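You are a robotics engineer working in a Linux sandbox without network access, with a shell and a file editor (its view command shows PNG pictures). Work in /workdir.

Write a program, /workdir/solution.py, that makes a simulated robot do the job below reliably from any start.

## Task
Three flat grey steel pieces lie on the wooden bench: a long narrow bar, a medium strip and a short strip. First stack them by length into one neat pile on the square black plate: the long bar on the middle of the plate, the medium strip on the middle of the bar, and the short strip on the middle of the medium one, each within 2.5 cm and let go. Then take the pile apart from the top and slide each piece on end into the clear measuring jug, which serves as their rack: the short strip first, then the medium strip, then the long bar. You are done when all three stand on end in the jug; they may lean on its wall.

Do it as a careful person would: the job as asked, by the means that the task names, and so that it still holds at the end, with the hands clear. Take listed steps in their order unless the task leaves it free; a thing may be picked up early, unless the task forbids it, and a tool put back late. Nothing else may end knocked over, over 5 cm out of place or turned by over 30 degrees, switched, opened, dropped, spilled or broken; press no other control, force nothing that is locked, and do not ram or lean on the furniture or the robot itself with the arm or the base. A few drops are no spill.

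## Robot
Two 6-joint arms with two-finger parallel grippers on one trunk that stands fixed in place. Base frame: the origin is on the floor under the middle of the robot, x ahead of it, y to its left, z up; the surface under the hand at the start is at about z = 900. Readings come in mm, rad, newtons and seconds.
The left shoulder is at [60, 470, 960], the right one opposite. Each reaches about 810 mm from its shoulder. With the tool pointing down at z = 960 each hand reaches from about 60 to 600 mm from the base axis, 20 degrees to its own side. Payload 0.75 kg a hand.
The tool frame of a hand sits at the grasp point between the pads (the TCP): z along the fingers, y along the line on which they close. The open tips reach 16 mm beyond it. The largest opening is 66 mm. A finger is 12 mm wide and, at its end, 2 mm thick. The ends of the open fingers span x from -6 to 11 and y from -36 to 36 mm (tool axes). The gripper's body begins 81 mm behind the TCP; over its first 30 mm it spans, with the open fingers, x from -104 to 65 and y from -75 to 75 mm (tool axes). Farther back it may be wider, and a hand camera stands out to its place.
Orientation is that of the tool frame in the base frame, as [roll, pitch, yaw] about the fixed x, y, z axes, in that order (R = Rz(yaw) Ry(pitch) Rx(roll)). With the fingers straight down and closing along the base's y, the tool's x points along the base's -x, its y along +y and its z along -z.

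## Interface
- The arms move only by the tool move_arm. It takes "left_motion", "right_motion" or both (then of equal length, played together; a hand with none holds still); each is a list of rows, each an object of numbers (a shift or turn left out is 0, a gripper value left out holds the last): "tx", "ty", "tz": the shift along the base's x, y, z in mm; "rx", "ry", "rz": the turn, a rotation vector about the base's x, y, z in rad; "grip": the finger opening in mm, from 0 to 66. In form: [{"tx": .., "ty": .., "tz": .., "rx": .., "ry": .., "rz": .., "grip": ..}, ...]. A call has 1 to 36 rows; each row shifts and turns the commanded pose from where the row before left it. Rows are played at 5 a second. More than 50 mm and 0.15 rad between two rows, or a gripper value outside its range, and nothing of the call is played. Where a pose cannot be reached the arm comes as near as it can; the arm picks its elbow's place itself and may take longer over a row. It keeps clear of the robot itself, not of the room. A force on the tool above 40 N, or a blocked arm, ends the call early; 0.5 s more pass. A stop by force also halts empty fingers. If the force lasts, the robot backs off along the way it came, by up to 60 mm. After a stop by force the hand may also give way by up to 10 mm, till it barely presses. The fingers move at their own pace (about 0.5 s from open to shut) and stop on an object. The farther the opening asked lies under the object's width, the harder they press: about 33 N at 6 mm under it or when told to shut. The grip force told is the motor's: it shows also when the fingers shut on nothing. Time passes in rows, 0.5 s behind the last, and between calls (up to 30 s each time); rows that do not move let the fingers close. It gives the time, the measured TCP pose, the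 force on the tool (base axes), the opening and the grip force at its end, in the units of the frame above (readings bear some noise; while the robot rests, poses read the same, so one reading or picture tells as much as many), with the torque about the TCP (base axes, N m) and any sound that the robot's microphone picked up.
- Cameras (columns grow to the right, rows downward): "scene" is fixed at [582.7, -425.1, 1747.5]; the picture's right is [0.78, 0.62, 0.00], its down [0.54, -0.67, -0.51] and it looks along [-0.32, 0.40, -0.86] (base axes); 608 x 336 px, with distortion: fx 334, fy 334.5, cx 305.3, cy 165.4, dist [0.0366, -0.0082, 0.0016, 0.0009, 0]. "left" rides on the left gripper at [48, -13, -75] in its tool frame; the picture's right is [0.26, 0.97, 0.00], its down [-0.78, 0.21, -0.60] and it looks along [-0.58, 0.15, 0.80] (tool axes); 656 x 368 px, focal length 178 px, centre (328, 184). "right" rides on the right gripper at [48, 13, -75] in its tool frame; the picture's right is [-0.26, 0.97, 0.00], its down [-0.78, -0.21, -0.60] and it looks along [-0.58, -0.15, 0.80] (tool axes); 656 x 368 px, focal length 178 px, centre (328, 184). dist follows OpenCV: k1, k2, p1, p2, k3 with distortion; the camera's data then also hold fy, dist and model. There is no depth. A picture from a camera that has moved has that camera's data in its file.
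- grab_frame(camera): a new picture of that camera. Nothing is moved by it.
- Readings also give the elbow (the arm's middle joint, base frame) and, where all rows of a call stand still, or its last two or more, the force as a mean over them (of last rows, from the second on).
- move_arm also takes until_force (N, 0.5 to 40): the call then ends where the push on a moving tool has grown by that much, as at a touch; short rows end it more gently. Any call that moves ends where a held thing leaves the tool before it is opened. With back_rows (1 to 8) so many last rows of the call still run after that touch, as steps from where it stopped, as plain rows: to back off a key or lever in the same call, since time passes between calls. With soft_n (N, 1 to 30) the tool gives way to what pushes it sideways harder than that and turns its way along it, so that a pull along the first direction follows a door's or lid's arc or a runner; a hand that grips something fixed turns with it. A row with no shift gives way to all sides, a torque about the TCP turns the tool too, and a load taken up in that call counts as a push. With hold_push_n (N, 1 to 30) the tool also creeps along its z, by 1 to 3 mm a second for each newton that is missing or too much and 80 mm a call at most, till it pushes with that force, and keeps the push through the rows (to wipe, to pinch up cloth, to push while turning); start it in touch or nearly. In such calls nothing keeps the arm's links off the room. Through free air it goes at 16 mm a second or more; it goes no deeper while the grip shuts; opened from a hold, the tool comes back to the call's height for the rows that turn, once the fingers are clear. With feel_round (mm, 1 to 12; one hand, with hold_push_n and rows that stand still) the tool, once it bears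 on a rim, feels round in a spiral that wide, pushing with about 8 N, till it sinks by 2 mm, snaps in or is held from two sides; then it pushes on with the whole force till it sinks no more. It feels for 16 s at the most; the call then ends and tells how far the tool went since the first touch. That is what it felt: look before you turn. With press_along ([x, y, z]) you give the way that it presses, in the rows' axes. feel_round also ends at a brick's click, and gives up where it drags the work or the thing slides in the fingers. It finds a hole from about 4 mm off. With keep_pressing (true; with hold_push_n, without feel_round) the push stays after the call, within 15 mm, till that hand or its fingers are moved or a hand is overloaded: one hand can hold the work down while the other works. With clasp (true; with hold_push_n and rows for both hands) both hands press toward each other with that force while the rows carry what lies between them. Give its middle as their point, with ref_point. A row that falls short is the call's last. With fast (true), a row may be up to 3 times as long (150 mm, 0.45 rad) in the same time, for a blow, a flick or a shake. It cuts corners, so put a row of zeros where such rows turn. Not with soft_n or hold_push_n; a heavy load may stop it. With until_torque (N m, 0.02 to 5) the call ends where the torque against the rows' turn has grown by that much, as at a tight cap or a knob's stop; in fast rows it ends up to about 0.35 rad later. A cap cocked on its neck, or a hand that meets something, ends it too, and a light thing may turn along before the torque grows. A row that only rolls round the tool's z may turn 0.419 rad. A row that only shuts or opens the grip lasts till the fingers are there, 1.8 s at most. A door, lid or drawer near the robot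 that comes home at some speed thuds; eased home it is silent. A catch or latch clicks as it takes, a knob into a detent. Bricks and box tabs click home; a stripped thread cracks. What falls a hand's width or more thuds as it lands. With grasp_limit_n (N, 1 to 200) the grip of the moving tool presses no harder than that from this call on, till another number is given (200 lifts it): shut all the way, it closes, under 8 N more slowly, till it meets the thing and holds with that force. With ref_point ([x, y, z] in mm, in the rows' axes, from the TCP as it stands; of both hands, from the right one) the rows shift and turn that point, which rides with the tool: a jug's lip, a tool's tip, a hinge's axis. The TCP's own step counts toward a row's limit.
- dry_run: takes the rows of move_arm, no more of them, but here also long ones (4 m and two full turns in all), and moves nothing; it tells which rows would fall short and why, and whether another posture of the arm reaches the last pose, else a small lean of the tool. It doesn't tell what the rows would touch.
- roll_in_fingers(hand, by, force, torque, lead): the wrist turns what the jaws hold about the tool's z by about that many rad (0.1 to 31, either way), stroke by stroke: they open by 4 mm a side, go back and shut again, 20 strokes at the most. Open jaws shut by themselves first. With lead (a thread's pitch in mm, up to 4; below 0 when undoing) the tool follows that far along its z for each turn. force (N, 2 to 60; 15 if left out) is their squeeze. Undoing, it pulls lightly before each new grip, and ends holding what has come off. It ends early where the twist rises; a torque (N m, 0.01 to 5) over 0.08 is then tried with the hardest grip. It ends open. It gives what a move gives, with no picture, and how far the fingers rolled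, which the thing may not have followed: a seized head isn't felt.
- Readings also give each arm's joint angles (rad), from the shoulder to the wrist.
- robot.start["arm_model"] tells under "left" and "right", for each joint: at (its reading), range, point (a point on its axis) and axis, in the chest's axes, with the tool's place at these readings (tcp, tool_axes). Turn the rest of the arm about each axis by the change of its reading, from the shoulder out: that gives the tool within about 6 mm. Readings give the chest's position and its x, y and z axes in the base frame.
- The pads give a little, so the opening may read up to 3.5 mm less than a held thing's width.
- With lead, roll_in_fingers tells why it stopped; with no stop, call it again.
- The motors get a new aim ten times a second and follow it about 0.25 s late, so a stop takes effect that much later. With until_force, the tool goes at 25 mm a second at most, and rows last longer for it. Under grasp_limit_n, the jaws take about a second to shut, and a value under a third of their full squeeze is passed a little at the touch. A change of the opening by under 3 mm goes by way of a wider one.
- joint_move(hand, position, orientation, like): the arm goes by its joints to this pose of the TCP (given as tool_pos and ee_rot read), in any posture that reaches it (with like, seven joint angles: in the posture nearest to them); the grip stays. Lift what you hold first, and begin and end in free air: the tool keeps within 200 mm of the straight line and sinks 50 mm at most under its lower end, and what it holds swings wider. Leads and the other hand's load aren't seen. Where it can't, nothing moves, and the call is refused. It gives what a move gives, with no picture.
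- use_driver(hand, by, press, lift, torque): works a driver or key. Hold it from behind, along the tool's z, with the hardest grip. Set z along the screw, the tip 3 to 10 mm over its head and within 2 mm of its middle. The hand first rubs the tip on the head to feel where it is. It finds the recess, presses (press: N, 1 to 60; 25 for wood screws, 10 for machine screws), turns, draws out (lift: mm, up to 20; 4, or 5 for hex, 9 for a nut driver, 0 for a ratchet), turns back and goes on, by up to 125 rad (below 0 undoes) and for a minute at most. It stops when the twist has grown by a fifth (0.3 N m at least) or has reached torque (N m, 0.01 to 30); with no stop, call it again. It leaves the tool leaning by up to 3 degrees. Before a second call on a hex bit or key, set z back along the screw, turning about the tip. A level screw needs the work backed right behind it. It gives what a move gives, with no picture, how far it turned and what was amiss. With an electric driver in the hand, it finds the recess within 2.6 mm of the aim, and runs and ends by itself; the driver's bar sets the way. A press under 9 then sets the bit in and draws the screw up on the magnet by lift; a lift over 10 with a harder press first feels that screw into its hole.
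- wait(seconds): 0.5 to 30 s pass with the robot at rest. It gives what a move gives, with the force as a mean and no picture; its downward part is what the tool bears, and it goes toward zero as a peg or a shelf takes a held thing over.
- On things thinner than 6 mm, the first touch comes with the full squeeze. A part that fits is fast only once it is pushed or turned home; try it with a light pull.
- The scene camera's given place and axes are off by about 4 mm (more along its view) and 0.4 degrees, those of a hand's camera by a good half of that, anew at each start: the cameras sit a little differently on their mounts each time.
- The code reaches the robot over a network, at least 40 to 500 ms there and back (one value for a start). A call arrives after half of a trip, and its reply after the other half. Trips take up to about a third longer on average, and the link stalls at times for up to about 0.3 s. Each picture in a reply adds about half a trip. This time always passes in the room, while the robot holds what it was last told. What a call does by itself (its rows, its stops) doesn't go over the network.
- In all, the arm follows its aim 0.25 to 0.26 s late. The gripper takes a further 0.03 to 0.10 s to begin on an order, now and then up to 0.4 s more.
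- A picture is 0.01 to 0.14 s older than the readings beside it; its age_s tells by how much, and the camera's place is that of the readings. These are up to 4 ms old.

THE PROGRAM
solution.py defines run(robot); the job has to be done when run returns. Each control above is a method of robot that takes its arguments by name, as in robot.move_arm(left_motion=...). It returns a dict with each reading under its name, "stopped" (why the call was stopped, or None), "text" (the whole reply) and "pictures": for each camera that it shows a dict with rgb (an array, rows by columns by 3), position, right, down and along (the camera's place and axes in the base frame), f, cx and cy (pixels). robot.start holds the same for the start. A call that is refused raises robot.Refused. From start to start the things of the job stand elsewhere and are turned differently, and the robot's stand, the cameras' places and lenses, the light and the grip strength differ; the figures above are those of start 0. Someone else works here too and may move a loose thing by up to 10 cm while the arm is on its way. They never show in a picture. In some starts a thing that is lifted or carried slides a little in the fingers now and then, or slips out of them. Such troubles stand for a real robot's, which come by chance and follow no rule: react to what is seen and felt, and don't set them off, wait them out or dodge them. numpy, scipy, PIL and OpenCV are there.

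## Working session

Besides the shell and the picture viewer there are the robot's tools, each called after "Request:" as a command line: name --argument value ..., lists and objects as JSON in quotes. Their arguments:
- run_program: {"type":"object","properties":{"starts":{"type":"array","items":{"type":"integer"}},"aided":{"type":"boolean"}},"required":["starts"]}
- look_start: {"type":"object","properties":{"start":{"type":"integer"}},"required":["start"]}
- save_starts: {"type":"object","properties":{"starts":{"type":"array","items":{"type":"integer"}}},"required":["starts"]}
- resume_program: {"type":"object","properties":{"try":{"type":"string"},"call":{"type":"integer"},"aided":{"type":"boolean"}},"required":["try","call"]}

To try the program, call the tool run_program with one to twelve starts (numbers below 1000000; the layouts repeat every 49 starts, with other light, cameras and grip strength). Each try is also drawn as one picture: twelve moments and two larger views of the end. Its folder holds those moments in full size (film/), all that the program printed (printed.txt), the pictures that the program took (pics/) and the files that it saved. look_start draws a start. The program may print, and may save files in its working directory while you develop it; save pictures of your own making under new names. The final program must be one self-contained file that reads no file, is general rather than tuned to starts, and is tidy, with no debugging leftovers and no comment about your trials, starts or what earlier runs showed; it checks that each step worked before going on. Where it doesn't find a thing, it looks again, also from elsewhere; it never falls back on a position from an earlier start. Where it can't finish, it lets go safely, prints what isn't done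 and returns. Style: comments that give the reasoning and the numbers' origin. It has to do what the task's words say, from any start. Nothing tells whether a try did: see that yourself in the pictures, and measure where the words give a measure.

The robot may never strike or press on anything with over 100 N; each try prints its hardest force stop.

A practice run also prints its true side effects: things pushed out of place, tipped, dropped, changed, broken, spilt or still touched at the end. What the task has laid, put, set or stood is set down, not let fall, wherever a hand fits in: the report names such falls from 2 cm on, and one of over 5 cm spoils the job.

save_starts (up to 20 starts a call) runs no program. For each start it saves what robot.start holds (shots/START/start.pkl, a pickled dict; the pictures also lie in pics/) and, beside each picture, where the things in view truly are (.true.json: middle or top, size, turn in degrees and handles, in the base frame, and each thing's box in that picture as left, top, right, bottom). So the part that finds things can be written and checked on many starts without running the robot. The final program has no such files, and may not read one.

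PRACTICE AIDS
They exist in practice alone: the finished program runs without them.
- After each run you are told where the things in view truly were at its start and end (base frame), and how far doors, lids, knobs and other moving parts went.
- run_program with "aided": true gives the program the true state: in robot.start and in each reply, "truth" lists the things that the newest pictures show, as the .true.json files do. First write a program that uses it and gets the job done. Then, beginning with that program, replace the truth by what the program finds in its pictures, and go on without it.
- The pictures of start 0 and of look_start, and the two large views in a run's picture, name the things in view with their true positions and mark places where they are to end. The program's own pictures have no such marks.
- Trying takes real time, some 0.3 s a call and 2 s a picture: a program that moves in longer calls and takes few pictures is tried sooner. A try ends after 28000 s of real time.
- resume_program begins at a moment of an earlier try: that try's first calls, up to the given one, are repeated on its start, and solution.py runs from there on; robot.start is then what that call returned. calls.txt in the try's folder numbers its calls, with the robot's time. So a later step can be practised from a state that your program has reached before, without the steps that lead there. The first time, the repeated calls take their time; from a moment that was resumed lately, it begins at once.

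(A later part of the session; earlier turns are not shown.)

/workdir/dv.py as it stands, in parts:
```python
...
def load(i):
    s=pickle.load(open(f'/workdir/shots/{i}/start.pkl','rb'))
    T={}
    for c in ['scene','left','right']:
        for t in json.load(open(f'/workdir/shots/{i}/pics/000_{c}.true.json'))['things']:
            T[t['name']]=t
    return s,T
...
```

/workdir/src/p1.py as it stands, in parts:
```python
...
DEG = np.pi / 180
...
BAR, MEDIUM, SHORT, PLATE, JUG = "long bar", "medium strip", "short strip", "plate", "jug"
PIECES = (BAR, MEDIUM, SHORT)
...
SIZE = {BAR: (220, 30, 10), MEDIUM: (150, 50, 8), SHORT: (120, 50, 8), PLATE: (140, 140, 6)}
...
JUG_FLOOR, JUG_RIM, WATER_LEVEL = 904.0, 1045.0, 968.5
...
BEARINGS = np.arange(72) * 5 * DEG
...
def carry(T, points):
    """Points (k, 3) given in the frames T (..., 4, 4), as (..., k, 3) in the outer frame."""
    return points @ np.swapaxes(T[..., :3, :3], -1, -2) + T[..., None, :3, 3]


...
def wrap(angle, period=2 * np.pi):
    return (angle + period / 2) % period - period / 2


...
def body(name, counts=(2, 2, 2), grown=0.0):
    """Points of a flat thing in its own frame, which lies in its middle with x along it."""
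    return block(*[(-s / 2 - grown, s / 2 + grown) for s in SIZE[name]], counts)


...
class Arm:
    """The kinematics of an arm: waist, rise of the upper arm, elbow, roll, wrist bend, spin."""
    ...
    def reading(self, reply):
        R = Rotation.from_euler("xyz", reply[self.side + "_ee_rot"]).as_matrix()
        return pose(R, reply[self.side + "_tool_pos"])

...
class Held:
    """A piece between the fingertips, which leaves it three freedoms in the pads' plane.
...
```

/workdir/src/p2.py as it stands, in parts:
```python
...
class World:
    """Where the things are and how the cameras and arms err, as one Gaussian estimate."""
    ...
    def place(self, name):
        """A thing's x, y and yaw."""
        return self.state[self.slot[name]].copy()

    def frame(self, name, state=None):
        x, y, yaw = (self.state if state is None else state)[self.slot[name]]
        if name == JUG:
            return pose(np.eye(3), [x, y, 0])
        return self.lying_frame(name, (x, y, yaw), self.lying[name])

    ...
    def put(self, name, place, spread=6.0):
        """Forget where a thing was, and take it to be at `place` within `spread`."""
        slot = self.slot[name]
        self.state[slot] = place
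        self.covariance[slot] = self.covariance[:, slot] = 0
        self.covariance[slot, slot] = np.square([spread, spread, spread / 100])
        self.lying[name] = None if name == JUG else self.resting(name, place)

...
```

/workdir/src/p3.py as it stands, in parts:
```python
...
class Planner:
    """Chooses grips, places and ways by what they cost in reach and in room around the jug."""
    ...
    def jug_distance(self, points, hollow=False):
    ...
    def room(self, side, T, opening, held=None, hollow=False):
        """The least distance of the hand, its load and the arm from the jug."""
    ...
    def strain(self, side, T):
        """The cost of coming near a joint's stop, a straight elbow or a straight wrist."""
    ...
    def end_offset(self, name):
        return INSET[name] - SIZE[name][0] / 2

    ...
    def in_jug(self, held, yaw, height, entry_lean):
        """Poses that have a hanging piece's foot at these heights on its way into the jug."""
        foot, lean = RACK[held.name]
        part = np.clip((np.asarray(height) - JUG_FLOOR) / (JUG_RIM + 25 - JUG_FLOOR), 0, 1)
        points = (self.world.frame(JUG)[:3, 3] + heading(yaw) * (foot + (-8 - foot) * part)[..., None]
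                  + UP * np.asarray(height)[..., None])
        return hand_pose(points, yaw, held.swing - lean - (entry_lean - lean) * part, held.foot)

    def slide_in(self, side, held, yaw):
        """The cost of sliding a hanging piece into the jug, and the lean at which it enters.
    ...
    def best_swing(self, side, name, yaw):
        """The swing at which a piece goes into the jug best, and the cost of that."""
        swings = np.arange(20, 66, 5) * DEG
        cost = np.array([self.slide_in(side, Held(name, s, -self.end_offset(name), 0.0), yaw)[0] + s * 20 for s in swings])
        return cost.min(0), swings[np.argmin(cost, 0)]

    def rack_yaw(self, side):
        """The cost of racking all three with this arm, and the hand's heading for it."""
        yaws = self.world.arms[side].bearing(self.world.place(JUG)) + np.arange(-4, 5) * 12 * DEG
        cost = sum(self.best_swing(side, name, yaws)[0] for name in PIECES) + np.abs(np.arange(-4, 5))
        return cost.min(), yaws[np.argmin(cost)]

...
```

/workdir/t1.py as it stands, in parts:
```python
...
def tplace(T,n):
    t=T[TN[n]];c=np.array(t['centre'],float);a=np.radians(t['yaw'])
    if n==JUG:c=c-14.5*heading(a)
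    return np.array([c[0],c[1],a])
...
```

```bash
cd /workdir; cat src/p3.py
```

```text
# ---------------------------------------------------------------------------------- planning

# Costs are counted so that LIMIT is what cannot be done, and a second handling costs RELAY.
LIMIT, RELAY = 100.0, 40.0
TILTS = np.arange(-20, 46, 5) * DEG
HOVER = 45.0  # how far back along the fingers the hand stops for a last look
# The pieces are 8 or 10 thick; on a pile the fingertips stay this far above the one below.
SPARE = 2.3
# How far from its end a piece is pinched to let it swivel. More is safer against slipping, but the
# fingers then go deeper into the jug, and the weight has less leverage.
INSET = {SHORT: 20.0, MEDIUM: 25.0, BAR: 40.0}
# Where a piece's foot goes, from the jug's axis away from the hand, and how far it leans that way.
# The strips lean on the far wall, one before the other; the bar gets the near wall to itself.
RACK = {SHORT: (8.0, 8 * DEG), MEDIUM: (-10.0, 12 * DEG), BAR: (-27.0, -8 * DEG)}
# The gripper's rail, the housing ahead of it, and the camera behind.
HAND_BODY = np.concatenate([block((-25, 25), (-75, 75), (-81, -115), (2, 7, 2)),
                            block((-104, -60), (-25, 25), (-81, -135), (2, 3, 2)),
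                            block((42, 65), (-30, 30), (-68, -111), (2, 3, 2))])


def over(value, easy, limit):
    """A cost that is 0 up to `easy` and reaches LIMIT at `limit`."""
    return LIMIT * np.maximum((value - easy) / (limit - easy), 0) ** 2


def outside(*beyond):
    """The signed distance to a box, from how far a point lies beyond it in each direction."""
    return np.sqrt(sum(np.maximum(b, 0) ** 2 for b in beyond)) + np.minimum(np.maximum.reduce(beyond), 0)


def hand_points(opening):
    z = np.arange(16, -66, -9.0)
    x0, x1, _, y = (np.interp(-z, -FINGER[:, 0], FINGER[:, k]) for k in range(1, 5))
    return np.concatenate([HAND_BODY] + [np.stack([x, side * (opening / 2 + y), z], -1)
                                         for x in (x0, x1) for side in (-1, 1)])


def backed_off(T, distance):
    return shifted(T, -np.asarray(distance)[..., None] * T[..., :3, 2])


def pinch(place, height, flip, tilt, offset):
    """The pose that pinches a piece `offset` ahead of its middle with the fingertips at `height`."""
    yaw = place[..., 2] + flip
    T = hand_pose(place * [1, 1, 0] + heading(yaw) * np.asarray(offset)[..., None], yaw, tilt, Held.TIPS)
    return shifted(T, UP * (height - tip_height(T))[..., None])


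class Planner:
    """Chooses grips, places and ways by what they cost in reach and in room around the jug."""

    def __init__(self, world):
        self.world = world
        self.random = np.random.default_rng(0)
        self.bare = None  # the scene picture that shows where the bench is free

    # -- single poses

    def jug_distance(self, points, hollow=False):
        world = self.world
        if JUG not in world.lying:  # not found yet: keep above the height of its rim
            return points[..., 2] - JUG_RIM
        x, y, z = np.moveaxis(points - world.frame(JUG)[:3, 3], -1, 0)
        radius = np.hypot(x, y)
        wall = radius - jug_radius(np.minimum(z, JUG_RIM))
        distance = outside(np.abs(wall + WALL / 2) - WALL / 2 if hollow else wall, z - JUG_RIM)
        aside = np.abs(wrap(BEARINGS[:, None] - BEARINGS[world.handle_bearings()])).min(1)
        index = np.round(np.arctan2(y, x) / BEARINGS[1]).astype(int)
        for half_turns, reach, low, high in ((0, HANDLE_REACH, 930, 1041), (1, SPOUT_REACH, 1025, JUG_RIM)):
            k = (index + half_turns * len(BEARINGS) // 2) % len(BEARINGS)
            out = radius * np.cos(aside)[k]
            distance = np.minimum(distance, outside(np.maximum(out - reach, RIM_RADIUS - out),
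                                                    radius * np.sin(aside)[k] - 12, np.maximum(z - high, low - z)))
        return distance

    def room(self, side, T, opening, held=None, hollow=False):
        """The least distance of the hand, its load and the arm from the jug."""
        arm = self.world.arms[side]
        points = hand_points(opening)
        if held:
            points = np.concatenate([points, carry(held.frame, body(held.name, (9, 2, 1)))])
        wrist, elbow = arm.wrist(T)[..., None, :], arm.elbow(arm.joints(T))[..., None, :]
        links = np.concatenate([wrist + np.linspace(0, 1, 9)[:, None] * (elbow - wrist),
                                wrist + np.array([[35.0], [70.0]]) * T[..., None, :3, 2],
                                elbow + np.array([[0.15], [0.3], [0.45]]) * (arm.shoulder - elbow)], -2)
        return np.minimum(self.jug_distance(carry(T, points), hollow).min(-1),
                          self.jug_distance(links).min(-1) - 38)  # the links' radius

    def strain(self, side, T):
        """The cost of coming near a joint's stop, a straight elbow or a straight wrist."""
        arm = self.world.arms[side]
        _, rise, elbow, roll, bend, spin = np.moveaxis(self.world.joints(side, T), -1, 0) / DEG
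        to_wrist = arm.wrist(T) - arm.shoulder
        return (over(rise, 18, 10.5) + over(elbow, 34, 21) + over(elbow, 135, 155)
                + over(length(to_wrist), arm.upper + arm.fore - 5, arm.upper + arm.fore + 15)
                + over(length(to_wrist[..., :2]), 150, 80) + over(bend, 28, 12) + over(bend, 114, 125)
                + over(np.abs(roll), 110, 160) + over(np.abs(spin), 120, 168))

    def cost(self, side, T, opening, held=None, hollow=False, room=28.0):
        cost = np.array(self.strain(side, T))
        near = cost < 4 * LIMIT  # the rest is out of the question anyway
        cost[near] += over(self.room(side, T[near], opening, held, hollow), room, 0 if hollow else 2)
        return cost

    # -- grips and places

    def tip_level(self, name):
        """The height that the fingertips go down to beside a piece."""
        under = self.world.lying[name][0]
        return under if under < BENCH + 0.5 else under + SPARE

    def finger_room(self, name, T):
        """How much free space lies beside a piece where the fingers come down, on either side."""
        along, side, gap = grid([-14, 0, 12], [1, -1], np.arange(1, 25))
        yaw = yaw_and_tilt(T)[0]
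        points = carry(pose(turn(2, yaw), carry(T, Held.TIPS[None])[..., 0, :]),
                       np.stack([along, side * (SIZE[name][1] / 2 + gap), 0 * gap], -1))
        free = self.world.ground(points, [name]) < self.tip_level(name) + 0.5
        return np.cumprod(free.reshape(yaw.shape + (3, 2, 24)).all(-3), -1).sum(-1)

    def grips(self, side, name, places, height, offset):
        """The poses and costs of pinching a piece at `places`: by place, by side and by tilt."""
        T = pinch(np.asarray(places)[..., None, None, :], height, np.array([[0], [np.pi]]), TILTS, offset)
        opening = min(SIZE[name][1] + 16, OPEN)
        cost = np.maximum(self.cost(side, T, opening), self.cost(side, backed_off(T, HOVER), opening))
        # Nearly upright fingers hold best, and the camera sees most.
        return T, cost + ((TILTS - 10 * DEG) / (8 * DEG)) ** 2

    def picks(self, side, name, offset):
        """Like grips, for a piece as it lies among its neighbours."""
        T, cost = self.grips(side, name, self.world.place(name), self.tip_level(name), offset)
        return T, cost + over(self.finger_room(name, T).min(-1), 17, 5)

    def end_offset(self, name):
        return INSET[name] - SIZE[name][0] / 2

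    def crowding(self, name, places, but=()):
        """The cost of laying a piece at `places` for how near it comes to other things."""
        points = carry(pose(turn(2, places[..., 2]), places * [1, 1, 0] + UP * (BENCH + 35)), body(name, (12, 3, 1)))
        cost = over(self.jug_distance(points).min(-1), 25, 3)
        for other in self.world.flat_things([name, *but]):
            cost = cost + over(self.world.gap(other, points).min(-1), 26, 5)
        return cost

    def pile_height(self, name):
        """The height of a piece's underside in the finished pile."""
        return BENCH + SIZE[PLATE][2] + sum(SIZE[n][2] for n in PIECES[:PIECES.index(name)])

    def free_spots(self, name):
        """Places on bare wood, amid the things, where a piece can lie."""
        world, picture = self.world, self.bare
        spots = np.stack(grid(np.arange(320, 621, 30), np.arange(-400, 441, 30), np.arange(0, 180, 30) * DEG), -1)
        spots = spots[self.crowding(name, spots) < 1]
        points = carry(pose(turn(2, spots[:, 2]), spots * [1, 1, 0] + UP * BENCH), body(name, (9, 3, 1), 12.0) * [1, 1, 0])
        pixels = picture.pixels(world.camera(picture), points)
        inside = sample(picture.blind(None, [], 0), pixels) < 0.2
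        wood = (picture.grey(sample(picture.rgb, pixels)) < 0.5) & inside
        return spots[(wood | self.cleared(points)).mean(-1) > 0.93]

    def cleared(self, points):
        """Whether a piece lay at the points when the bench was first looked at."""
        inside = np.zeros(points.shape[:-1], bool)
        for name, (x, y, yaw) in self.first_places.items():
            inside |= (np.abs((points[..., :2] - [x, y]) @ turn(2, yaw)[:2, :2]) < np.array(SIZE[name][:2]) / 2 + 12).all(-1)
        return inside

    def relay(self, name, onward):
        """The cheapest way to lay a piece on a free spot from which it can go on.

        `onward` gives the cost of going on from places. Returns the cost, the arm, the tilt,
        the grip's offset and the spot.
        """
        spots, place = self.free_spots(name), self.world.place(name)
        spots = spots[np.argsort(length((spots - place)[:, :2]))[:600]]
        best = (np.inf, None, 0, 0, place)
        if not len(spots):
            return best
        extra = onward(spots) + length((spots - place)[:, :2]) / 40 + np.abs(wrap(spots[:, 2] - place[2], np.pi)) * 2
        for side in self.world.arms:
            put = self.grips(side, name, spots, BENCH, 0.0)[1].min(-2) + extra[:, None]
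            for offset in (0.0, -15.0, 15.0, -30.0, 30.0, -45.0, 45.0):
                # Held off its middle a piece droops, so that its end trails over the bench.
                cost = put + self.picks(side, name, offset)[1].min(-2) + (offset / 7) ** 2
                spot, tilt = np.unravel_index(np.argmin(cost), cost.shape)
                if cost[spot, tilt] < best[0]:
                    best = (cost[spot, tilt], side, tilt, offset, spots[spot])
        return best

    def pile_yaw(self):
        """The pile's direction that makes building it and taking it apart cheapest."""
        world = self.world
        places = np.stack(grid(*world.place(PLATE)[:2, None], np.arange(0, 180, 6) * DEG), -1)
        total = self.crowding(BAR, places, [PLATE])
        racking = {side: self.rack_yaw(side)[0] for side in world.arms}
        for name in PIECES:
            height = self.pile_height(name)
            pick = {side: self.picks(side, name, 0.0)[1].min(-2) for side in world.arms}
            put = {side: self.grips(side, name, places, height, 0.0)[1].min(-2) for side in world.arms}
            any_put = np.minimum.reduce([cost.min(-1) for cost in put.values()])
            relayed = RELAY + min(min(cost.min() for cost in pick.values()), LIMIT) + any_put
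            total += np.minimum.reduce([(pick[side] + put[side]).min(-1) for side in world.arms] + [relayed])
            for side in world.arms:
                end = self.grips(side, name, places, height + SPARE, self.end_offset(name))[1].min((-2, -1))
                racking[side] = racking[side] + np.minimum(end, RELAY + any_put)
        return places[np.argmin(total + np.minimum.reduce(list(racking.values()))), 2]

    # -- standing a piece up and into the jug

    def arc(self, name, grip, share, tilt, steps=12):
        """Poses that raise a pinched end until the piece hangs, while the hand tilts to `tilt`.

        With `share` 1 the end swings about the other one; with less, that one slides along.
        """
        yaw, first = yaw_and_tilt(grip)
        reach, part = SIZE[name][0] - INSET[name], np.arange(1, steps + 1) / steps
        angle = np.minimum(part * 1.2, 1) * 65 * DEG
        height = reach * np.sin(angle) + np.maximum(part * 6 - 5, 0) * (reach * (1 - np.sin(65 * DEG)) + 22)
        ahead = np.asarray(share)[..., None] * reach * (1 - np.cos(angle))
        points = carry(grip, Held.TIPS[None]) + heading(yaw) * ahead[..., None] + UP * height[:, None]
        return hand_pose(points, yaw, first + (np.asarray(tilt)[..., None] - first) * part, Held.TIPS)

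    def lift(self, side, name, grip, swing):
        share, tilt = grid([0.9, 0.6, 0.3, 0, -0.4], np.linspace(yaw_and_tilt(grip)[1], swing + 8 * DEG, 5))
        arcs = self.arc(name, grip, share, tilt)
        cost = self.cost(side, arcs, SIZE[name][1]).mean(-1) + 8 * (0.9 - share) + 6 * np.abs(swing + 8 * DEG - tilt)
        return arcs[np.argmin(cost)]

    def retilt(self, side, T, held, tilt):
        """A pose near T, as high or higher, in which the hand can take on this tilt."""
        ahead, aside, higher, turned = grid([-60, 0, 50, 100], [-60, 0, 60], [0, 40, 80, 130], np.arange(-3, 4) * 15 * DEG)
        yaw = yaw_and_tilt(T)[0]
        shift = np.stack([ahead, aside, higher], -1)
        poses = hand_pose(carry(T, Held.TIPS[None]) + shift @ turn(2, yaw).T, yaw + turned, tilt, Held.TIPS)
        hanging = Held(held.name, tilt - 15 * DEG, held.ahead, held.above)
        cost = self.cost(side, poses, SIZE[held.name][1], hanging, room=40) + length(shift) / 10 + np.abs(turned) * 10
        return poses[np.argmin(cost)]

    def in_jug(self, held, yaw, height, entry_lean):
        """Poses that have a hanging piece's foot at these heights on its way into the jug."""
        foot, lean = RACK[held.name]
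        part = np.clip((np.asarray(height) - JUG_FLOOR) / (JUG_RIM + 25 - JUG_FLOOR), 0, 1)
        points = (self.world.frame(JUG)[:3, 3] + heading(yaw) * (foot + (-8 - foot) * part)[..., None]
                  + UP * np.asarray(height)[..., None])
        return hand_pose(points, yaw, held.swing - lean - (entry_lean - lean) * part, held.foot)

    def slide_in(self, side, held, yaw):
        """The cost of sliding a hanging piece into the jug, and the lean at which it enters.

        Far from the shoulder the hand cannot get high enough over the jug, so the foot goes first.
        """
        lean = RACK[held.name][1]
        entries = np.arange(min(lean, 0), -41 * DEG, -8 * DEG)
        T = self.in_jug(held, np.asarray(yaw)[..., None, None], np.linspace(JUG_FLOOR, JUG_RIM + 30, 5), entries[:, None])
        cost = self.cost(side, T, SIZE[held.name][1] + 8, held, hollow=True, room=12).max(-1) + (lean - entries) * 25
        return cost.min(-1), entries[np.argmin(cost, -1)]

    def best_swing(self, side, name, yaw):
        """The swing at which a piece goes into the jug best, and the cost of that."""
        swings = np.arange(20, 66, 5) * DEG
        cost = np.array([self.slide_in(side, Held(name, s, -self.end_offset(name), 0.0), yaw)[0] + s * 20 for s in swings])
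        return cost.min(0), swings[np.argmin(cost, 0)]

    def rack_yaw(self, side):
        """The cost of racking all three with this arm, and the hand's heading for it."""
        yaws = self.world.arms[side].bearing(self.world.place(JUG)) + np.arange(-4, 5) * 12 * DEG
        cost = sum(self.best_swing(side, name, yaws)[0] for name in PIECES) + np.abs(np.arange(-4, 5))
        return cost.min(), yaws[np.argmin(cost)]

    # -- viewpoints and ways

    def floor_room(self, T, held):
        """How high the fingertips and their load are over the flat things."""
        points = FINGERTIP[2:4] if not held else np.concatenate([FINGERTIP[2:4], carry(held.frame, body(held.name, (3, 2, 1)))])
        points = carry(T, points)
        return (points[..., 2] - self.world.ground(points, margin=45)).min(-1)

    def viewpoint(self, side, point, held, opening, avoid=()):
        """A pose from which the hand's camera sees `point`, unlike the views in `avoid`."""
        arm = self.world.arms[side]
        # The fingers hide the picture's lower half, and a load its middle.
        distance, aside, turned, tilt = grid([230, 280, 340, 420], np.array([-35, 35] if held else [-30, 0, 30]) * DEG,
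                                             np.arange(-2, 3) * 22 * DEG, np.arange(-10, 51, 10) * DEG)
        sight = np.stack([-0.17 * np.cos(aside), np.sin(aside), np.cos(aside)], -1)
        T = hand_pose(point, arm.bearing(point) + turned, tilt, arm.mount[:3, 3] + sight * distance[:, None])
        cost = (self.cost(side, T, opening, held, room=60) + over(self.floor_room(T, held), 50, 15)
                + distance / 40 + np.abs(aside) * 4 + np.abs(turned) * 4 + (tilt / (20 * DEG)) ** 2)
        for other in avoid:
            cost += 40 * np.exp(-(length(T[:, :3, 3] - other[:3, 3]) / 150) ** 2)
        best = np.argmin(cost)
        return T[best] if cost[best] < LIMIT else None

    def route(self, side, start, goal, held, opening):
        """A smooth way from one pose to another, as closely spaced poses.

        It is a Bezier curve in radius, bearing and height about the shoulder, and in the hand's
        yaw and tilt. Its three inner points are found by trying ever smaller random changes.
        """
        arm = self.world.arms[side]

        def polar(T):
            yaw, tilt = yaw_and_tilt(T)
            bearing = arm.bearing(T[:3, 3])
            return np.array([length((T[:3, 3] - arm.shoulder)[:2]), bearing, T[2, 3], wrap(yaw - bearing), tilt])

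        ends = np.array([polar(start), polar(goal)])

        def curve(inner, count):
            t = np.linspace(0, 1, count)[:, None]
            weights = np.array([1, 4, 6, 4, 1]) * t ** np.arange(5) * (1 - t) ** np.arange(4, -1, -1)
            radius, bearing, z, spin, tilt = np.moveaxis(weights[:, 1:4] @ inner + weights[:, ::4] @ ends, -1, 0)
            points = arm.shoulder * [1, 1, 0] + heading(bearing) * radius[..., None] + UP * z[..., None]
            return hand_pose(points, bearing + spin, tilt)

        def trouble(T):
            cost = self.cost(side, T, opening, held, room=45) + over(self.floor_room(T, held), 32, 2)
            if held:  # a load stays over the middle of the bench, short of the clutter at its back
                points = carry(T @ held.frame, body(held.name, (3, 1, 1)))
                cost += over(points[..., 1, 0], 320, 120) + over(points[..., 0].max(-1), 660, 860)
            return cost

        def price(inner):
            T = curve(inner, 24)
            steps, cost = strides(T), trouble(T)
            along = 1 + np.minimum(cost[..., 1:] + cost[..., :-1], 5000) / 12
            if held:  # and low, in case it slips
                along = along + np.maximum(T[..., 1:, 2, 3] - max(ends[:, 2]), 0) / 200
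            return (steps * along).sum(-1) + cost.max(-1)

        straight = ends[0] + np.array([[0.25], [0.5], [0.75]]) * (ends[1] - ends[0])
        best = straight
        if trouble(curve(straight, 24)).max() > max(trouble(np.stack([start, goal])).max(), 3) + 1:
            size = np.array([90, 0.12, 90, 0.25, 0.25])
            higher, nearer, tilted = grid([0, 60, 150, 250, 380], [0, -100, -220, 120], [0, 0.35])
            tried = straight + np.stack([nearer, 0 * higher, higher, 0 * higher, tilted], -1)[:, None]
            for scale in (1, 0.8, 0.6, 0.45, 0.3, 0.2, 0.12):
                elite = tried[np.argsort(price(tried))[:4]]
                tried = np.concatenate([elite, np.repeat(elite, 20, 0) + scale * size * self.random.normal(size=(80, 3, 5))
                                        * (self.random.random((80, 3, 5)) < 0.5)])
            best = tried[np.argmin(price(tried))]
        way = curve(best, 120)
        cost = trouble(way)
        if cost.max() > 1.3 * max(cost[0], cost[-1], LIMIT):
            raise Stuck(f"the {side} arm has no free way")
        return way


def strides(T):
    """The lengths of the steps between successive poses; a turn counts as a 200 mm lever's way."""
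    change = np.diff(T, axis=-3)
    return np.maximum(length(change[..., :3, 3]), 200 * np.sqrt((change[..., :3, :3] ** 2).sum((-2, -1)) / 2))
```

```bash
cd /workdir; sed -n 296,404p src/p2.py
```

```text
        shapes = []
        if name != JUG and JUG in self.lying:
            shapes.append(carry(self.frame(JUG, state), np.concatenate(
                [ring(jug_radius(z), z) for z in (BENCH, WATER_LEVEL)])))
        if name == JUG:
            shapes += [carry(self.frame(other, state), body(other)) for other in self.flat_things()]
        if name in self.flat_things():
            shapes += [carry(self.frame(other, state), body(other)) for other in self.lying_on(name)]
        return np.maximum(mask, picture.blind(camera, shapes, 1))

    def outline(self, picture, name):
        eye = np.linalg.inv(self.frame(name))[:3] @ self.camera(picture)[:, 3]
        if name == JUG:
            points, out = water_outline(eye, 24)
            tangents = np.cross(UP, out) * 12
            return Outline(name, list(zip(points - tangents, points + tangents, out)), picture.water_edge, 24)
        # A piece's sides mirror the wood, so its top ends the grey; the plate is dark all over.
        top = SIZE[name][2] / 2
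        heights = [-top if name == PLATE and (eye - a) @ out > 0 else top
                   for a, _, out in rectangle(name, [top] * 4)]
        return Outline(name, rectangle(name, heights), picture.grey_edge, 20)

    @staticmethod
    def fingertips(picture):
        lines = []
        for side in (-1, 1):
            corners = (FINGERTIP + [0, picture.opening / 2, 0]) * [1, side, 1]
            lines += [(corners[k], corners[k + 1], corners[k:k + 2].mean(0) - corners.mean(0)) for k in (0, 2, 3)]
        return Outline(None, lines, picture.black_edge, 12)

    def view(self, picture, outline, state):
        frame = self.frame(outline.name, state) if outline.name else self.tool(picture, state)
        return outline.seen(picture, self.camera(picture, state), frame)

    def sensitivity(self, picture, outlines, state):
        """How the stretches' middles move in the picture with each number of the state."""
        def middles(state):
            camera = self.camera(picture, state)
            frames = [self.frame(o.name, state) if o.name else self.tool(picture, state) for o in outlines]
            return picture.pixels(camera, np.concatenate(
                [carry(f, o.points.mean(1)) for f, o in zip(frames, outlines)]))

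        sources = [picture.source] + [o.name for o in outlines]
        base = middles(state)
        rates = np.zeros(base.shape + state.shape)
        for key, slot in self.slot.items():
            if key in sources or key[0] in sources:
                for i in slot:
                    rates[..., i] = (middles(state + 1e-4 * (np.arange(len(state)) == i)) - base) / 1e-4
        return rates

    # -- learning from pictures

    def prepare(self, picture):
        """Let the estimate age since the last look, and read the wood's tint off the picture."""
        side = picture.source
        if side != "scene":
            last = self.looked_from.get(side, picture.told)
            self.looked_from[side] = picture.told
            moved = length(picture.told[:3, 3] - last[:3, 3]) + 200 * length((picture.told - last)[:3, :3].ravel())
            kept, slot = np.exp(-(moved + 5) / 400), self.slot[side, "rest"]
            self.state[slot] *= kept
            self.covariance[slot] *= kept
            self.covariance[:, slot] *= kept
            self.covariance[slot, slot] += (1 - kept ** 2) * self.spread[slot] ** 2
        x, y = grid(np.arange(310, 700, 8), np.arange(-450, 450, 8))
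        points = np.stack([x, y, 0 * x + BENCH], -1)
        pixels = picture.pixels(self.camera(picture), points)
        free = (sample(self.blind(picture, None), pixels) < 0.2) & (self.ground(points, margin=10) == BENCH)
        picture.wood = np.percentile(tint(sample(picture.rgb, pixels[free]) if free.sum() > 30 else picture.rgb), 60)

    def align(self, picture):
        """A first guess of the state that brings the known outlines onto the picture's edges.

        It tries a grid over the three ways in which the outlines are least certain to lie.
        """
        blind = self.blind(picture, None)
        outlines = [self.outline(picture, name) for name in self.lying]
        if not outlines:
            return self.state
        views = [self.view(picture, o, self.state) for o in outlines]
        pixels, normals = np.concatenate([v[0].mean(1) for v in views]), np.concatenate([v[1] for v in views])
        shown = sample(blind, pixels) < 0.2
        if shown.sum() < 6:
            return self.state
        values, vectors = np.linalg.eigh(self.covariance)
        root = vectors * np.sqrt(np.maximum(values, 0))
        rates = self.sensitivity(picture, outlines, self.state)[shown] @ root
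        _, sizes, ways = np.linalg.svd(rates.reshape(-1, len(root)) / np.sqrt(shown.sum()), full_matrices=False)
        steps = np.stack(grid(*[np.linspace(-3, 3, 1 + 2 * int(min(s + 0.7, 13))) if s > 0.3 else [0]
                                for s in sizes[:3]]), -1)
        tried = pixels[shown] + np.einsum("nij,kj->kni", rates @ ways[:3].T, steps)
        inner, outer = tried - 2.5 * normals[shown], tried + 2.5 * normals[shown]
        contrast = picture.grey_edge(sample(picture.rgb, inner), sample(picture.rgb, outer))
        contrast = np.where(sample(blind, inner) + sample(blind, outer) < 0.2, contrast, 0.3)
        best = np.argmax(contrast.sum(1) - 0.3 * (steps ** 2).sum(1))
        return self.state + root @ (steps[best] @ ways[:3])

    def refine(self, picture, state):
        """Fit the estimate to the picture's edges, beginning at `state`.

        Returns, for each thing that is in view, the share of its outline that was found.
        """
        outlines = [self.outline(picture, name) for name in self.lying]
        if picture.source != "scene" and picture.opening > OPEN - 3:
            outlines.append(self.fingertips(picture))
        found, covariance = {}, self.covariance
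        for reach in (8, 5, 3, 2):
            used, offsets, normals, groups, chosen, found = [], [], [], [], [], {}
```

```bash
cd /workdir; cat t6.py; echo ------; sed -n 1,60p t1.py; echo -----; cat exp_common.py; echo ----; cat e5.py
```

```text
exec(open('t1.py').read().split("if __name__")[0]);exec(open('src/p3.py').read())
for i in range(int(sys.argv[1]),49,2):
    s,T=load(i);w=World({h:Arm(h,s) for h in('left','right')});w.readings={h:a.reading(s) for h,a in w.arms.items()};t0=time.time()
    for n in (PLATE,JUG)+PIECES: w.put(n,tplace(T,n))
    w.handle_votes=-20*(np.abs(wrap(BEARINGS-w.place(JUG)[2]))>6*DEG);p=Planner(w)
    line=f'{i:2d} pick'
    for n in PIECES:
        c={h:p.picks(h,n,0.)[1] for h in w.arms};h=min(c,key=lambda h:c[h].min());k=np.unravel_index(c[h].argmin(),c[h].shape);line+=f' {h[0]}{c[h].min():.0f}/{TILTS[k[1]]/DEG:.0f}'
    line+=' short off '+' '.join(f'{min(p.picks("left",SHORT,o)[1].min(),999):.0f}' for o in(-45,-30,-15,15,30,45)) if c[h].min()>30 else ''
    y=p.pile_yaw();pl=np.r_[w.place(PLATE)[:2],y];line+=f' | pile {y/DEG:.0f} crowd {p.crowding(BAR,pl,[PLATE]):.0f}'
    for h in w.arms:
        r,ry=p.rack_yaw(h);line+=f' | {h[0]} put {min(999,p.grips(h,SHORT,pl,924,0.)[1].min()):.0f} end '+','.join(f'{min(999,p.grips(h,n,pl,p.pile_height(n),p.end_offset(n))[1].min()):.0f}' for n in PIECES[::-1])+f' rack {min(r,999):.0f}'
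        if h=='left': line+=' sw '+','.join(f'{p.best_swing(h,n,ry)[1]/DEG:.0f}' for n in PIECES[::-1])
    print(line,'%.0fs'%(time.time()-t0),flush=True)
------
exec(open('src/p1.py').read());exec(open('src/p2.py').read())
import pickle,time,sys
from dv import load,mont
np.set_printoptions(precision=1,suppress=True,linewidth=200)
TN={BAR:'sawn flat bar',MEDIUM:'long butt strip',SHORT:'short butt strip',PLATE:'scaly cover plate',JUG:'water jug'}
def tplace(T,n):
    t=T[TN[n]];c=np.array(t['centre'],float);a=np.radians(t['yaw'])
    if n==JUG:c=c-14.5*heading(a)
    return np.array([c[0],c[1],a])
def show(w,pic,s=1):
    im=cv2.resize(pic.rgb[:,:,::-1].clip(0,255).astype(np.uint8),None,fx=s,fy=s,interpolation=cv2.INTER_CUBIC)
    for n in list(w.lying)+([None] if pic.source!='scene' else []):
        o=w.outline(pic,n) if n else w.fingertips(pic);px,nr=w.view(pic,o,w.state);off,st,sh=pic.snap(px,nr,2,o.contrast,w.blind(pic,n) if n else pic.blind(None,[],0))
        for p,a,b in zip(px,st,sh):
            if b: cv2.polylines(im,[np.round(((p+.5)*s-.5)*16).astype(np.int32)],False,(0,255,0) if a>.45 else (0,0,255),1,cv2.LINE_AA,4)
    return im
def errs(w,T): return ' '.join(f"{n[:3]}{(lambda d:np.r_[d[:2],wrap(d[2],np.pi/(2 if n==PLATE else 1))/DEG*(n!=JUG)])(w.place(n)-tplace(T,n))}" for n in w.lying)
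if __name__=='__main__':
  ims=[]
  for i in (0,4,13,27):
    s,_=load(i);L=pickle.load(open(f'runs/008_start{i}/log.pkl','rb'));w=World({h:Arm(h,s) for h in('left','right')})
    for n in (PLATE,JUG)+PIECES: w.put(n,tplace(L[0]['T'],n)+[3,-3,.02])
    for k,l in enumerate(L):
        t0=time.time();w.readings={h:a.reading(l['state']) for h,a in w.arms.items()}
        pic=Picture(l['cam'],l['pic'],l['state'].get(l['cam']+'_gripper_width',66));w.prepare(pic);c0=w.camera(pic);f=w.refine(pic,w.align(pic));c1=w.camera(pic)
        if k%4==0 or k<2: print(i,l['cam'][0],'d',(c1-c0)[:3,3],'%.1f'%(length((c1-c0)[:3,:3].ravel())/1.41/DEG),{(n or 'f')[:3]:round(float(v),1) for n,v in f.items()},errs(w,l['T']),'%.1fs'%(time.time()-t0))
        if k in(0,1,14) and i!=4: ims.append(show(w,pic))
  cv2.imwrite('dev/a.png',mont([cv2.resize(m,(656,368)) for m in ims],3))
-----
import numpy as np, pickle, time, cv2
from scipy.spatial.transform import Rotation as Rot
np.set_printoptions(precision=1, suppress=True, linewidth=200)
def Rz(a): return Rot.from_rotvec([0,0,a]).as_matrix()
def Ry(a): return Rot.from_rotvec([0,a,0]).as_matrix()
def Rx(a): return Rot.from_rotvec([a,0,0]).as_matrix()
DOWN=np.diag([-1.,1,-1])
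def tool(yaw,tilt=0): return Rz(np.radians(yaw))@Ry(-np.radians(tilt))@DOWN
class X:
    def __init__(s,robot):
        s.r=robot; s.last=robot.start; s.log=[]; s.T={};s.quiet=False
        s.upd(robot.start)
    def upd(s,r):
        s.last=r
        for t in r.get('truth') or []: s.T[t['name']]=t
    def pose(s,h):
        return np.array(s.last[h+'_tool_pos']),Rot.from_euler('xyz',s.last[h+'_ee_rot']).as_matrix()
    def show(s,h,tag):
        r=s.last;p,R=s.pose(h)
        if tag or r['stopped']: print(f"{tag} p={p} F={r[h+'_contact_force']} w={r[h+'_gripper_width']} ff={r[h+'_finger_force']} {(r['stopped'] or '')[:90]}")
    def path(s,h,pts,grip=None,tag='',**kw):
        p0,R0=s.pose(h);rows=[]
        for p,R in pts:
            d=p-p0;w=Rot.from_matrix(R@R0.T).as_rotvec()
            row=dict(zip(['tx','ty','tz','rx','ry','rz'],map(float,[*d,*w])))
            if grip is not None: row['grip']=grip
            rows.append(row);p0,R0=p,R
        for k in range(0,len(rows),36):
            s.upd(s.r.move_arm(**{h+'_motion':rows[k:k+36]},**kw))
        s.show(h,tag)
    def go(s,h,p=None,R=None,step=30,rs=0.12,grip=None,tag='',**kw):
        p0,R0=s.pose(h)
        p=p0 if p is None else np.array(p,float);R=R0 if R is None else R
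        w=Rot.from_matrix(R@R0.T).as_rotvec()
        n=int(max(1,np.ceil(np.linalg.norm(p-p0)/step),np.ceil(np.linalg.norm(w)/rs)))
        s.path(h,[(p0+(p-p0)*k/n,Rot.from_rotvec(w*k/n).as_matrix()@R0) for k in range(1,n+1)],grip,tag,**kw)
    def by(s,h,d,**kw): s.go(h,s.pose(h)[0]+d,**kw)
    def settle(s,h,p,R,tol=1.2,n=6,tag='',**kw):
        for k in range(n):
            s.go(h,p,R,**kw)
            e=s.pose(h)[0]-p
            if np.linalg.norm(e)<tol: break
        if tag: print(tag,'settled',k+1,e)
    def snap(s,cam,tag=''):
        r=s.r.grab_frame(camera=cam)
        for t in r.get('truth') or []: s.T[t['name']]=t
        s.log.append(dict(tag=tag,cam=cam,pic=dict(r['pictures'][cam]),state={k:v for k,v in s.last.items() if k not in('pictures','truth')},T=dict(s.T)))
        return r
    def th(s,n):
        t=s.T[n];print('   ',n[:5],t['centre'],'yaw',t.get('yaw'),'tilt',t.get('tilt'),t.get('foot_top_z'))
    def save(s): pickle.dump(s.log,open('log.pkl','wb'))
BAR,MED,SHORT,PLATE,JUG='sawn flat bar','long butt strip','short butt strip','scaly cover plate','water jug'
def touch(x,h,zexp,step=2.5):
    z=x.pose(h)[0][2]
    x.by(h,[0,0,min(0,zexp+6-z)],step=6)
    hist=[x.pose(h)[0][2]]
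    for k in range(14):
        x.by(h,[0,0,-step]);hist.append(x.pose(h)[0][2])
        if len(hist)>2 and hist[-3]-hist[-1]<0.35*2*step: break
    print('touch',np.array(hist),x.last[h+'_contact_force'])
----
def inhand(x,h,name,tag):
    t=x.T[name];p,R=x.pose(h);c=R.T@(np.array(t['centre'])-p)
    d=c-[4,0,12]
    print(f"{tag:10s} c_tool={c} dist={np.hypot(d[0],d[2]):.1f} beta={np.degrees(np.arctan2(-d[0],d[2])):.1f} tilt={t['tilt']} z={t['foot_top_z']} w={x.last[h+'_gripper_width']} ff={x.last[h+'_finger_force']}")
def run(robot):
    x=X(robot);h='left';name=SHORT;inset=16;tilt=25
    x.go('right',[300,-560,1180],tool(0,20),step=45)
    t=x.T[name];c=np.array(t['centre']);L=t['size'][0]
    R=tool(0,tilt);piv=np.array([6,0,12])
    x.go(h,[c[0]-70,c[1]-30,1100],R,grip=66);x.snap(h)
    c=np.array(x.T[name]['centre']);g=np.array([c[0]-L/2+inset,c[1],904.])
    x.settle(h,g+[0,0,40]-R@piv,R,tag='pre')
    touch(x,h,(g-R@piv)[2])
    p=x.pose(h)[0];g=np.array(x.T[name]['centre'])+[-L/2+inset,0,0]
    x.settle(h,np.r_[(g-R@piv)[:2],p[2]+2.5],R,tol=.8,n=10,tag='up')
    x.go(h,grip=0,tag='close');x.snap(h);inhand(x,h,name,'closed')
    x.by(h,[0,0,40],step=6);inhand(x,h,name,'lift')
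    x.by(h,[0,0,100],step=15);inhand(x,h,name,'lift')
    for f in (20,14,10,8):
        x.go(h,grip=0,grasp_limit_n=f);x.upd(robot.wait(seconds=1));inhand(x,h,name,f'lim{f}')
    x.snap(h)
    for a in (35,45,55):
        x.go(h,None,tool(0,a),rs=.05);inhand(x,h,name,f'tilt{a}')
    x.go(h,grip=0,grasp_limit_n=200);x.upd(robot.wait(seconds=1));inhand(x,h,name,'firm');x.snap(h)
    t=x.T[name];p,R=x.pose(h)
    beta=90-t['tilt']-55
    j=x.T[JUG];a=np.radians(j['yaw']);J=np.array(j['centre'])-14.5*np.array([np.cos(a),np.sin(a),0])
    yaw=az(h,J);u=Rz(np.radians(yaw))[:,0]
    x.go(h,[p[0]-30,p[1],1200],tool(0,-beta));inhand(x,h,name,'vert')
    R=tool(yaw,-beta-5)
    x.settle(h,np.r_[(J-u*100)[:2],1190],R);x.snap(h);inhand(x,h,name,'back')
    for z in (1180,1120,1070,1045,1035,1028,1022,1016,1012):
        x.settle(h,np.r_[(J+u*22)[:2],z],R,n=3,step=10);x.show(h,f'z{z}');inhand(x,h,name,'');x.th(JUG)
        if z in(1180,1070,1022): x.snap(h)
        if x.T[name]['foot_top_z'][0]<905.5:break
    x.go(h,grip=58,tag='open');x.th(name);x.snap(h)
    x.by(h,-R[:,2]*30+[0,0,70],step=10);x.th(name);x.th(JUG);x.snap(h)
    x.go(h,np.r_[J[:2]-u[:2]*10,1130],tool(yaw,0),grip=66);x.snap(h);x.snap('scene')
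    x.save()
```

```bash
cd /workdir; export OMP_NUM_THREADS=1; cat > t7.py <<'E'
exec(open('t1.py').read().split("if __name__")[0]);exec(open('src/p3.py').read())
for i in (0,13,5,22):
    s,T=load(i);w=World({h:Arm(h,s) for h in('left','right')});w.readings={h:a.reading(s) for h,a in w.arms.items()}
    for n in (PLATE,JUG)+PIECES: w.put(n,tplace(T,n))
    w.handle_votes=-20*(np.abs(wrap(BEARINGS-w.place(JUG)[2]))>6*DEG);p=Planner(w)
    r,y=p.rack_yaw('left');print(i,w.place(JUG),r,y/DEG)
    for n in PIECES[::-1]:
        c,sw=p.best_swing('left',n,y);h=Held(n,sw,-p.end_offset(n),0.);c,en=p.slide_in('left',h,y)
        Ts=p.in_jug(h,y,np.linspace(JUG_FLOOR,JUG_RIM+30,5),en)
        print(' ',n,'%.0f'%c,sw/DEG,en/DEG,'strain',p.strain('left',Ts),'hand',p.room('left',Ts,SIZE[n][1]+8,None,True),'piece',p.jug_distance(carry(Ts@h.frame,body(n,(9,2,1))),True).min(-1),'tcp',Ts[0,:3,3]-w.frame(JUG)[:3,3])
E
python t7.py
```

```text
0 [359.4  70.1  -2.4] 123.14389920987827 -53.184239131128784
  short strip 41 29.999999999999996 0.0 strain [0. 0. 0. 0. 0.] hand [  4.7  19.6  48.   87.2 128.4] piece [23.  26.1 28.5 30.3 42.3] tcp [  13.   -17.4 1017. ]
  medium strip 5 29.999999999999996 0.0 strain [0. 0. 0. 0. 0.] hand [ 12.7  33.2  70.1 111.2 153. ] piece [19.7 22.7 25.7 28.7 42.3] tcp [  10.   -13.4 1040.2]
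  long bar 46 29.999999999999996 -8.0 strain [0. 0. 0. 0. 0.] hand [ 33.   76.  118.9 161.9 204.8] piece [ 3.9 15.  24.  33.7 47.7] tcp [ -33.6   44.9 1095.6]
13 [450.5 115.    3.1] 124.88922846187332 -42.27718997508785
  short strip 41 29.999999999999996 0.0 strain [0. 0. 0. 0. 0.] hand [  4.7  19.6  48.   87.2 128.4] piece [23.  26.1 28.5 30.3 42.3] tcp [  16.   -14.6 1017. ]
  medium strip 5 35.0 0.0 strain [0. 0. 0. 0. 0.] hand [ 13.2  33.1  69.9 111.1 152.9] piece [19.7 22.7 25.7 28.7 42.3] tcp [  11.5  -10.4 1040.2]
  long bar 49 20.0 -16.0 strain [0.  0.  0.  0.  0.1] hand [ 33.2  74.9 116.4 157.6 198.8] piece [ 3.9 12.3 20.5 31.9 47.4] tcp [ -39.8   36.2 1096.1]
5 [368.  193.2   0.3] 117.99224432715111 -41.95102361087125
  short strip 41 29.999999999999996 0.0 strain [0. 0. 0. 0. 0.] hand [  4.7  19.6  48.   87.2 128.4] piece [23.  26.1 28.5 30.3 42.3] tcp [  16.1  -14.5 1017. ]
  medium strip 5 25.0 0.0 strain [0. 0. 0. 0. 0.] hand [ 11.7  32.7  70.2 111.3 153.1] piece [19.7 22.7 25.7 28.7 42.3] tcp [  13.3  -12.  1040.1]
  long bar 46 20.0 -8.0 strain [0. 0. 0. 0. 0.] hand [ 33.2  76.1 119.  162.  204.9] piece [ 3.9 15.  24.  33.7 47.7] tcp [ -40.    35.9 1096.1]
22 [310.8 178.8   1.8] 117.99224432715056 -49.2990647081344
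  short strip 41 29.999999999999996 0.0 strain [0. 0. 0. 0. 0.] hand [  4.7  19.6  48.   87.2 128.4] piece [23.  26.1 28.5 30.3 42.3] tcp [  14.1  -16.4 1017. ]
  medium strip 5 25.0 0.0 strain [0. 0. 0. 0. 0.] hand [ 11.7  32.7  70.2 111.3 153.1] piece [19.7 22.7 25.7 28.7 42.3] tcp [  11.7  -13.6 1040.1]
  long bar 46 20.0 -8.0 strain [0. 0. 0. 0. 0.] hand [ 33.2  76.1 119.  162.  204.9] piece [ 3.9 15.  24.  33.7 47.7] tcp [ -35.    40.7 1096.1]
```

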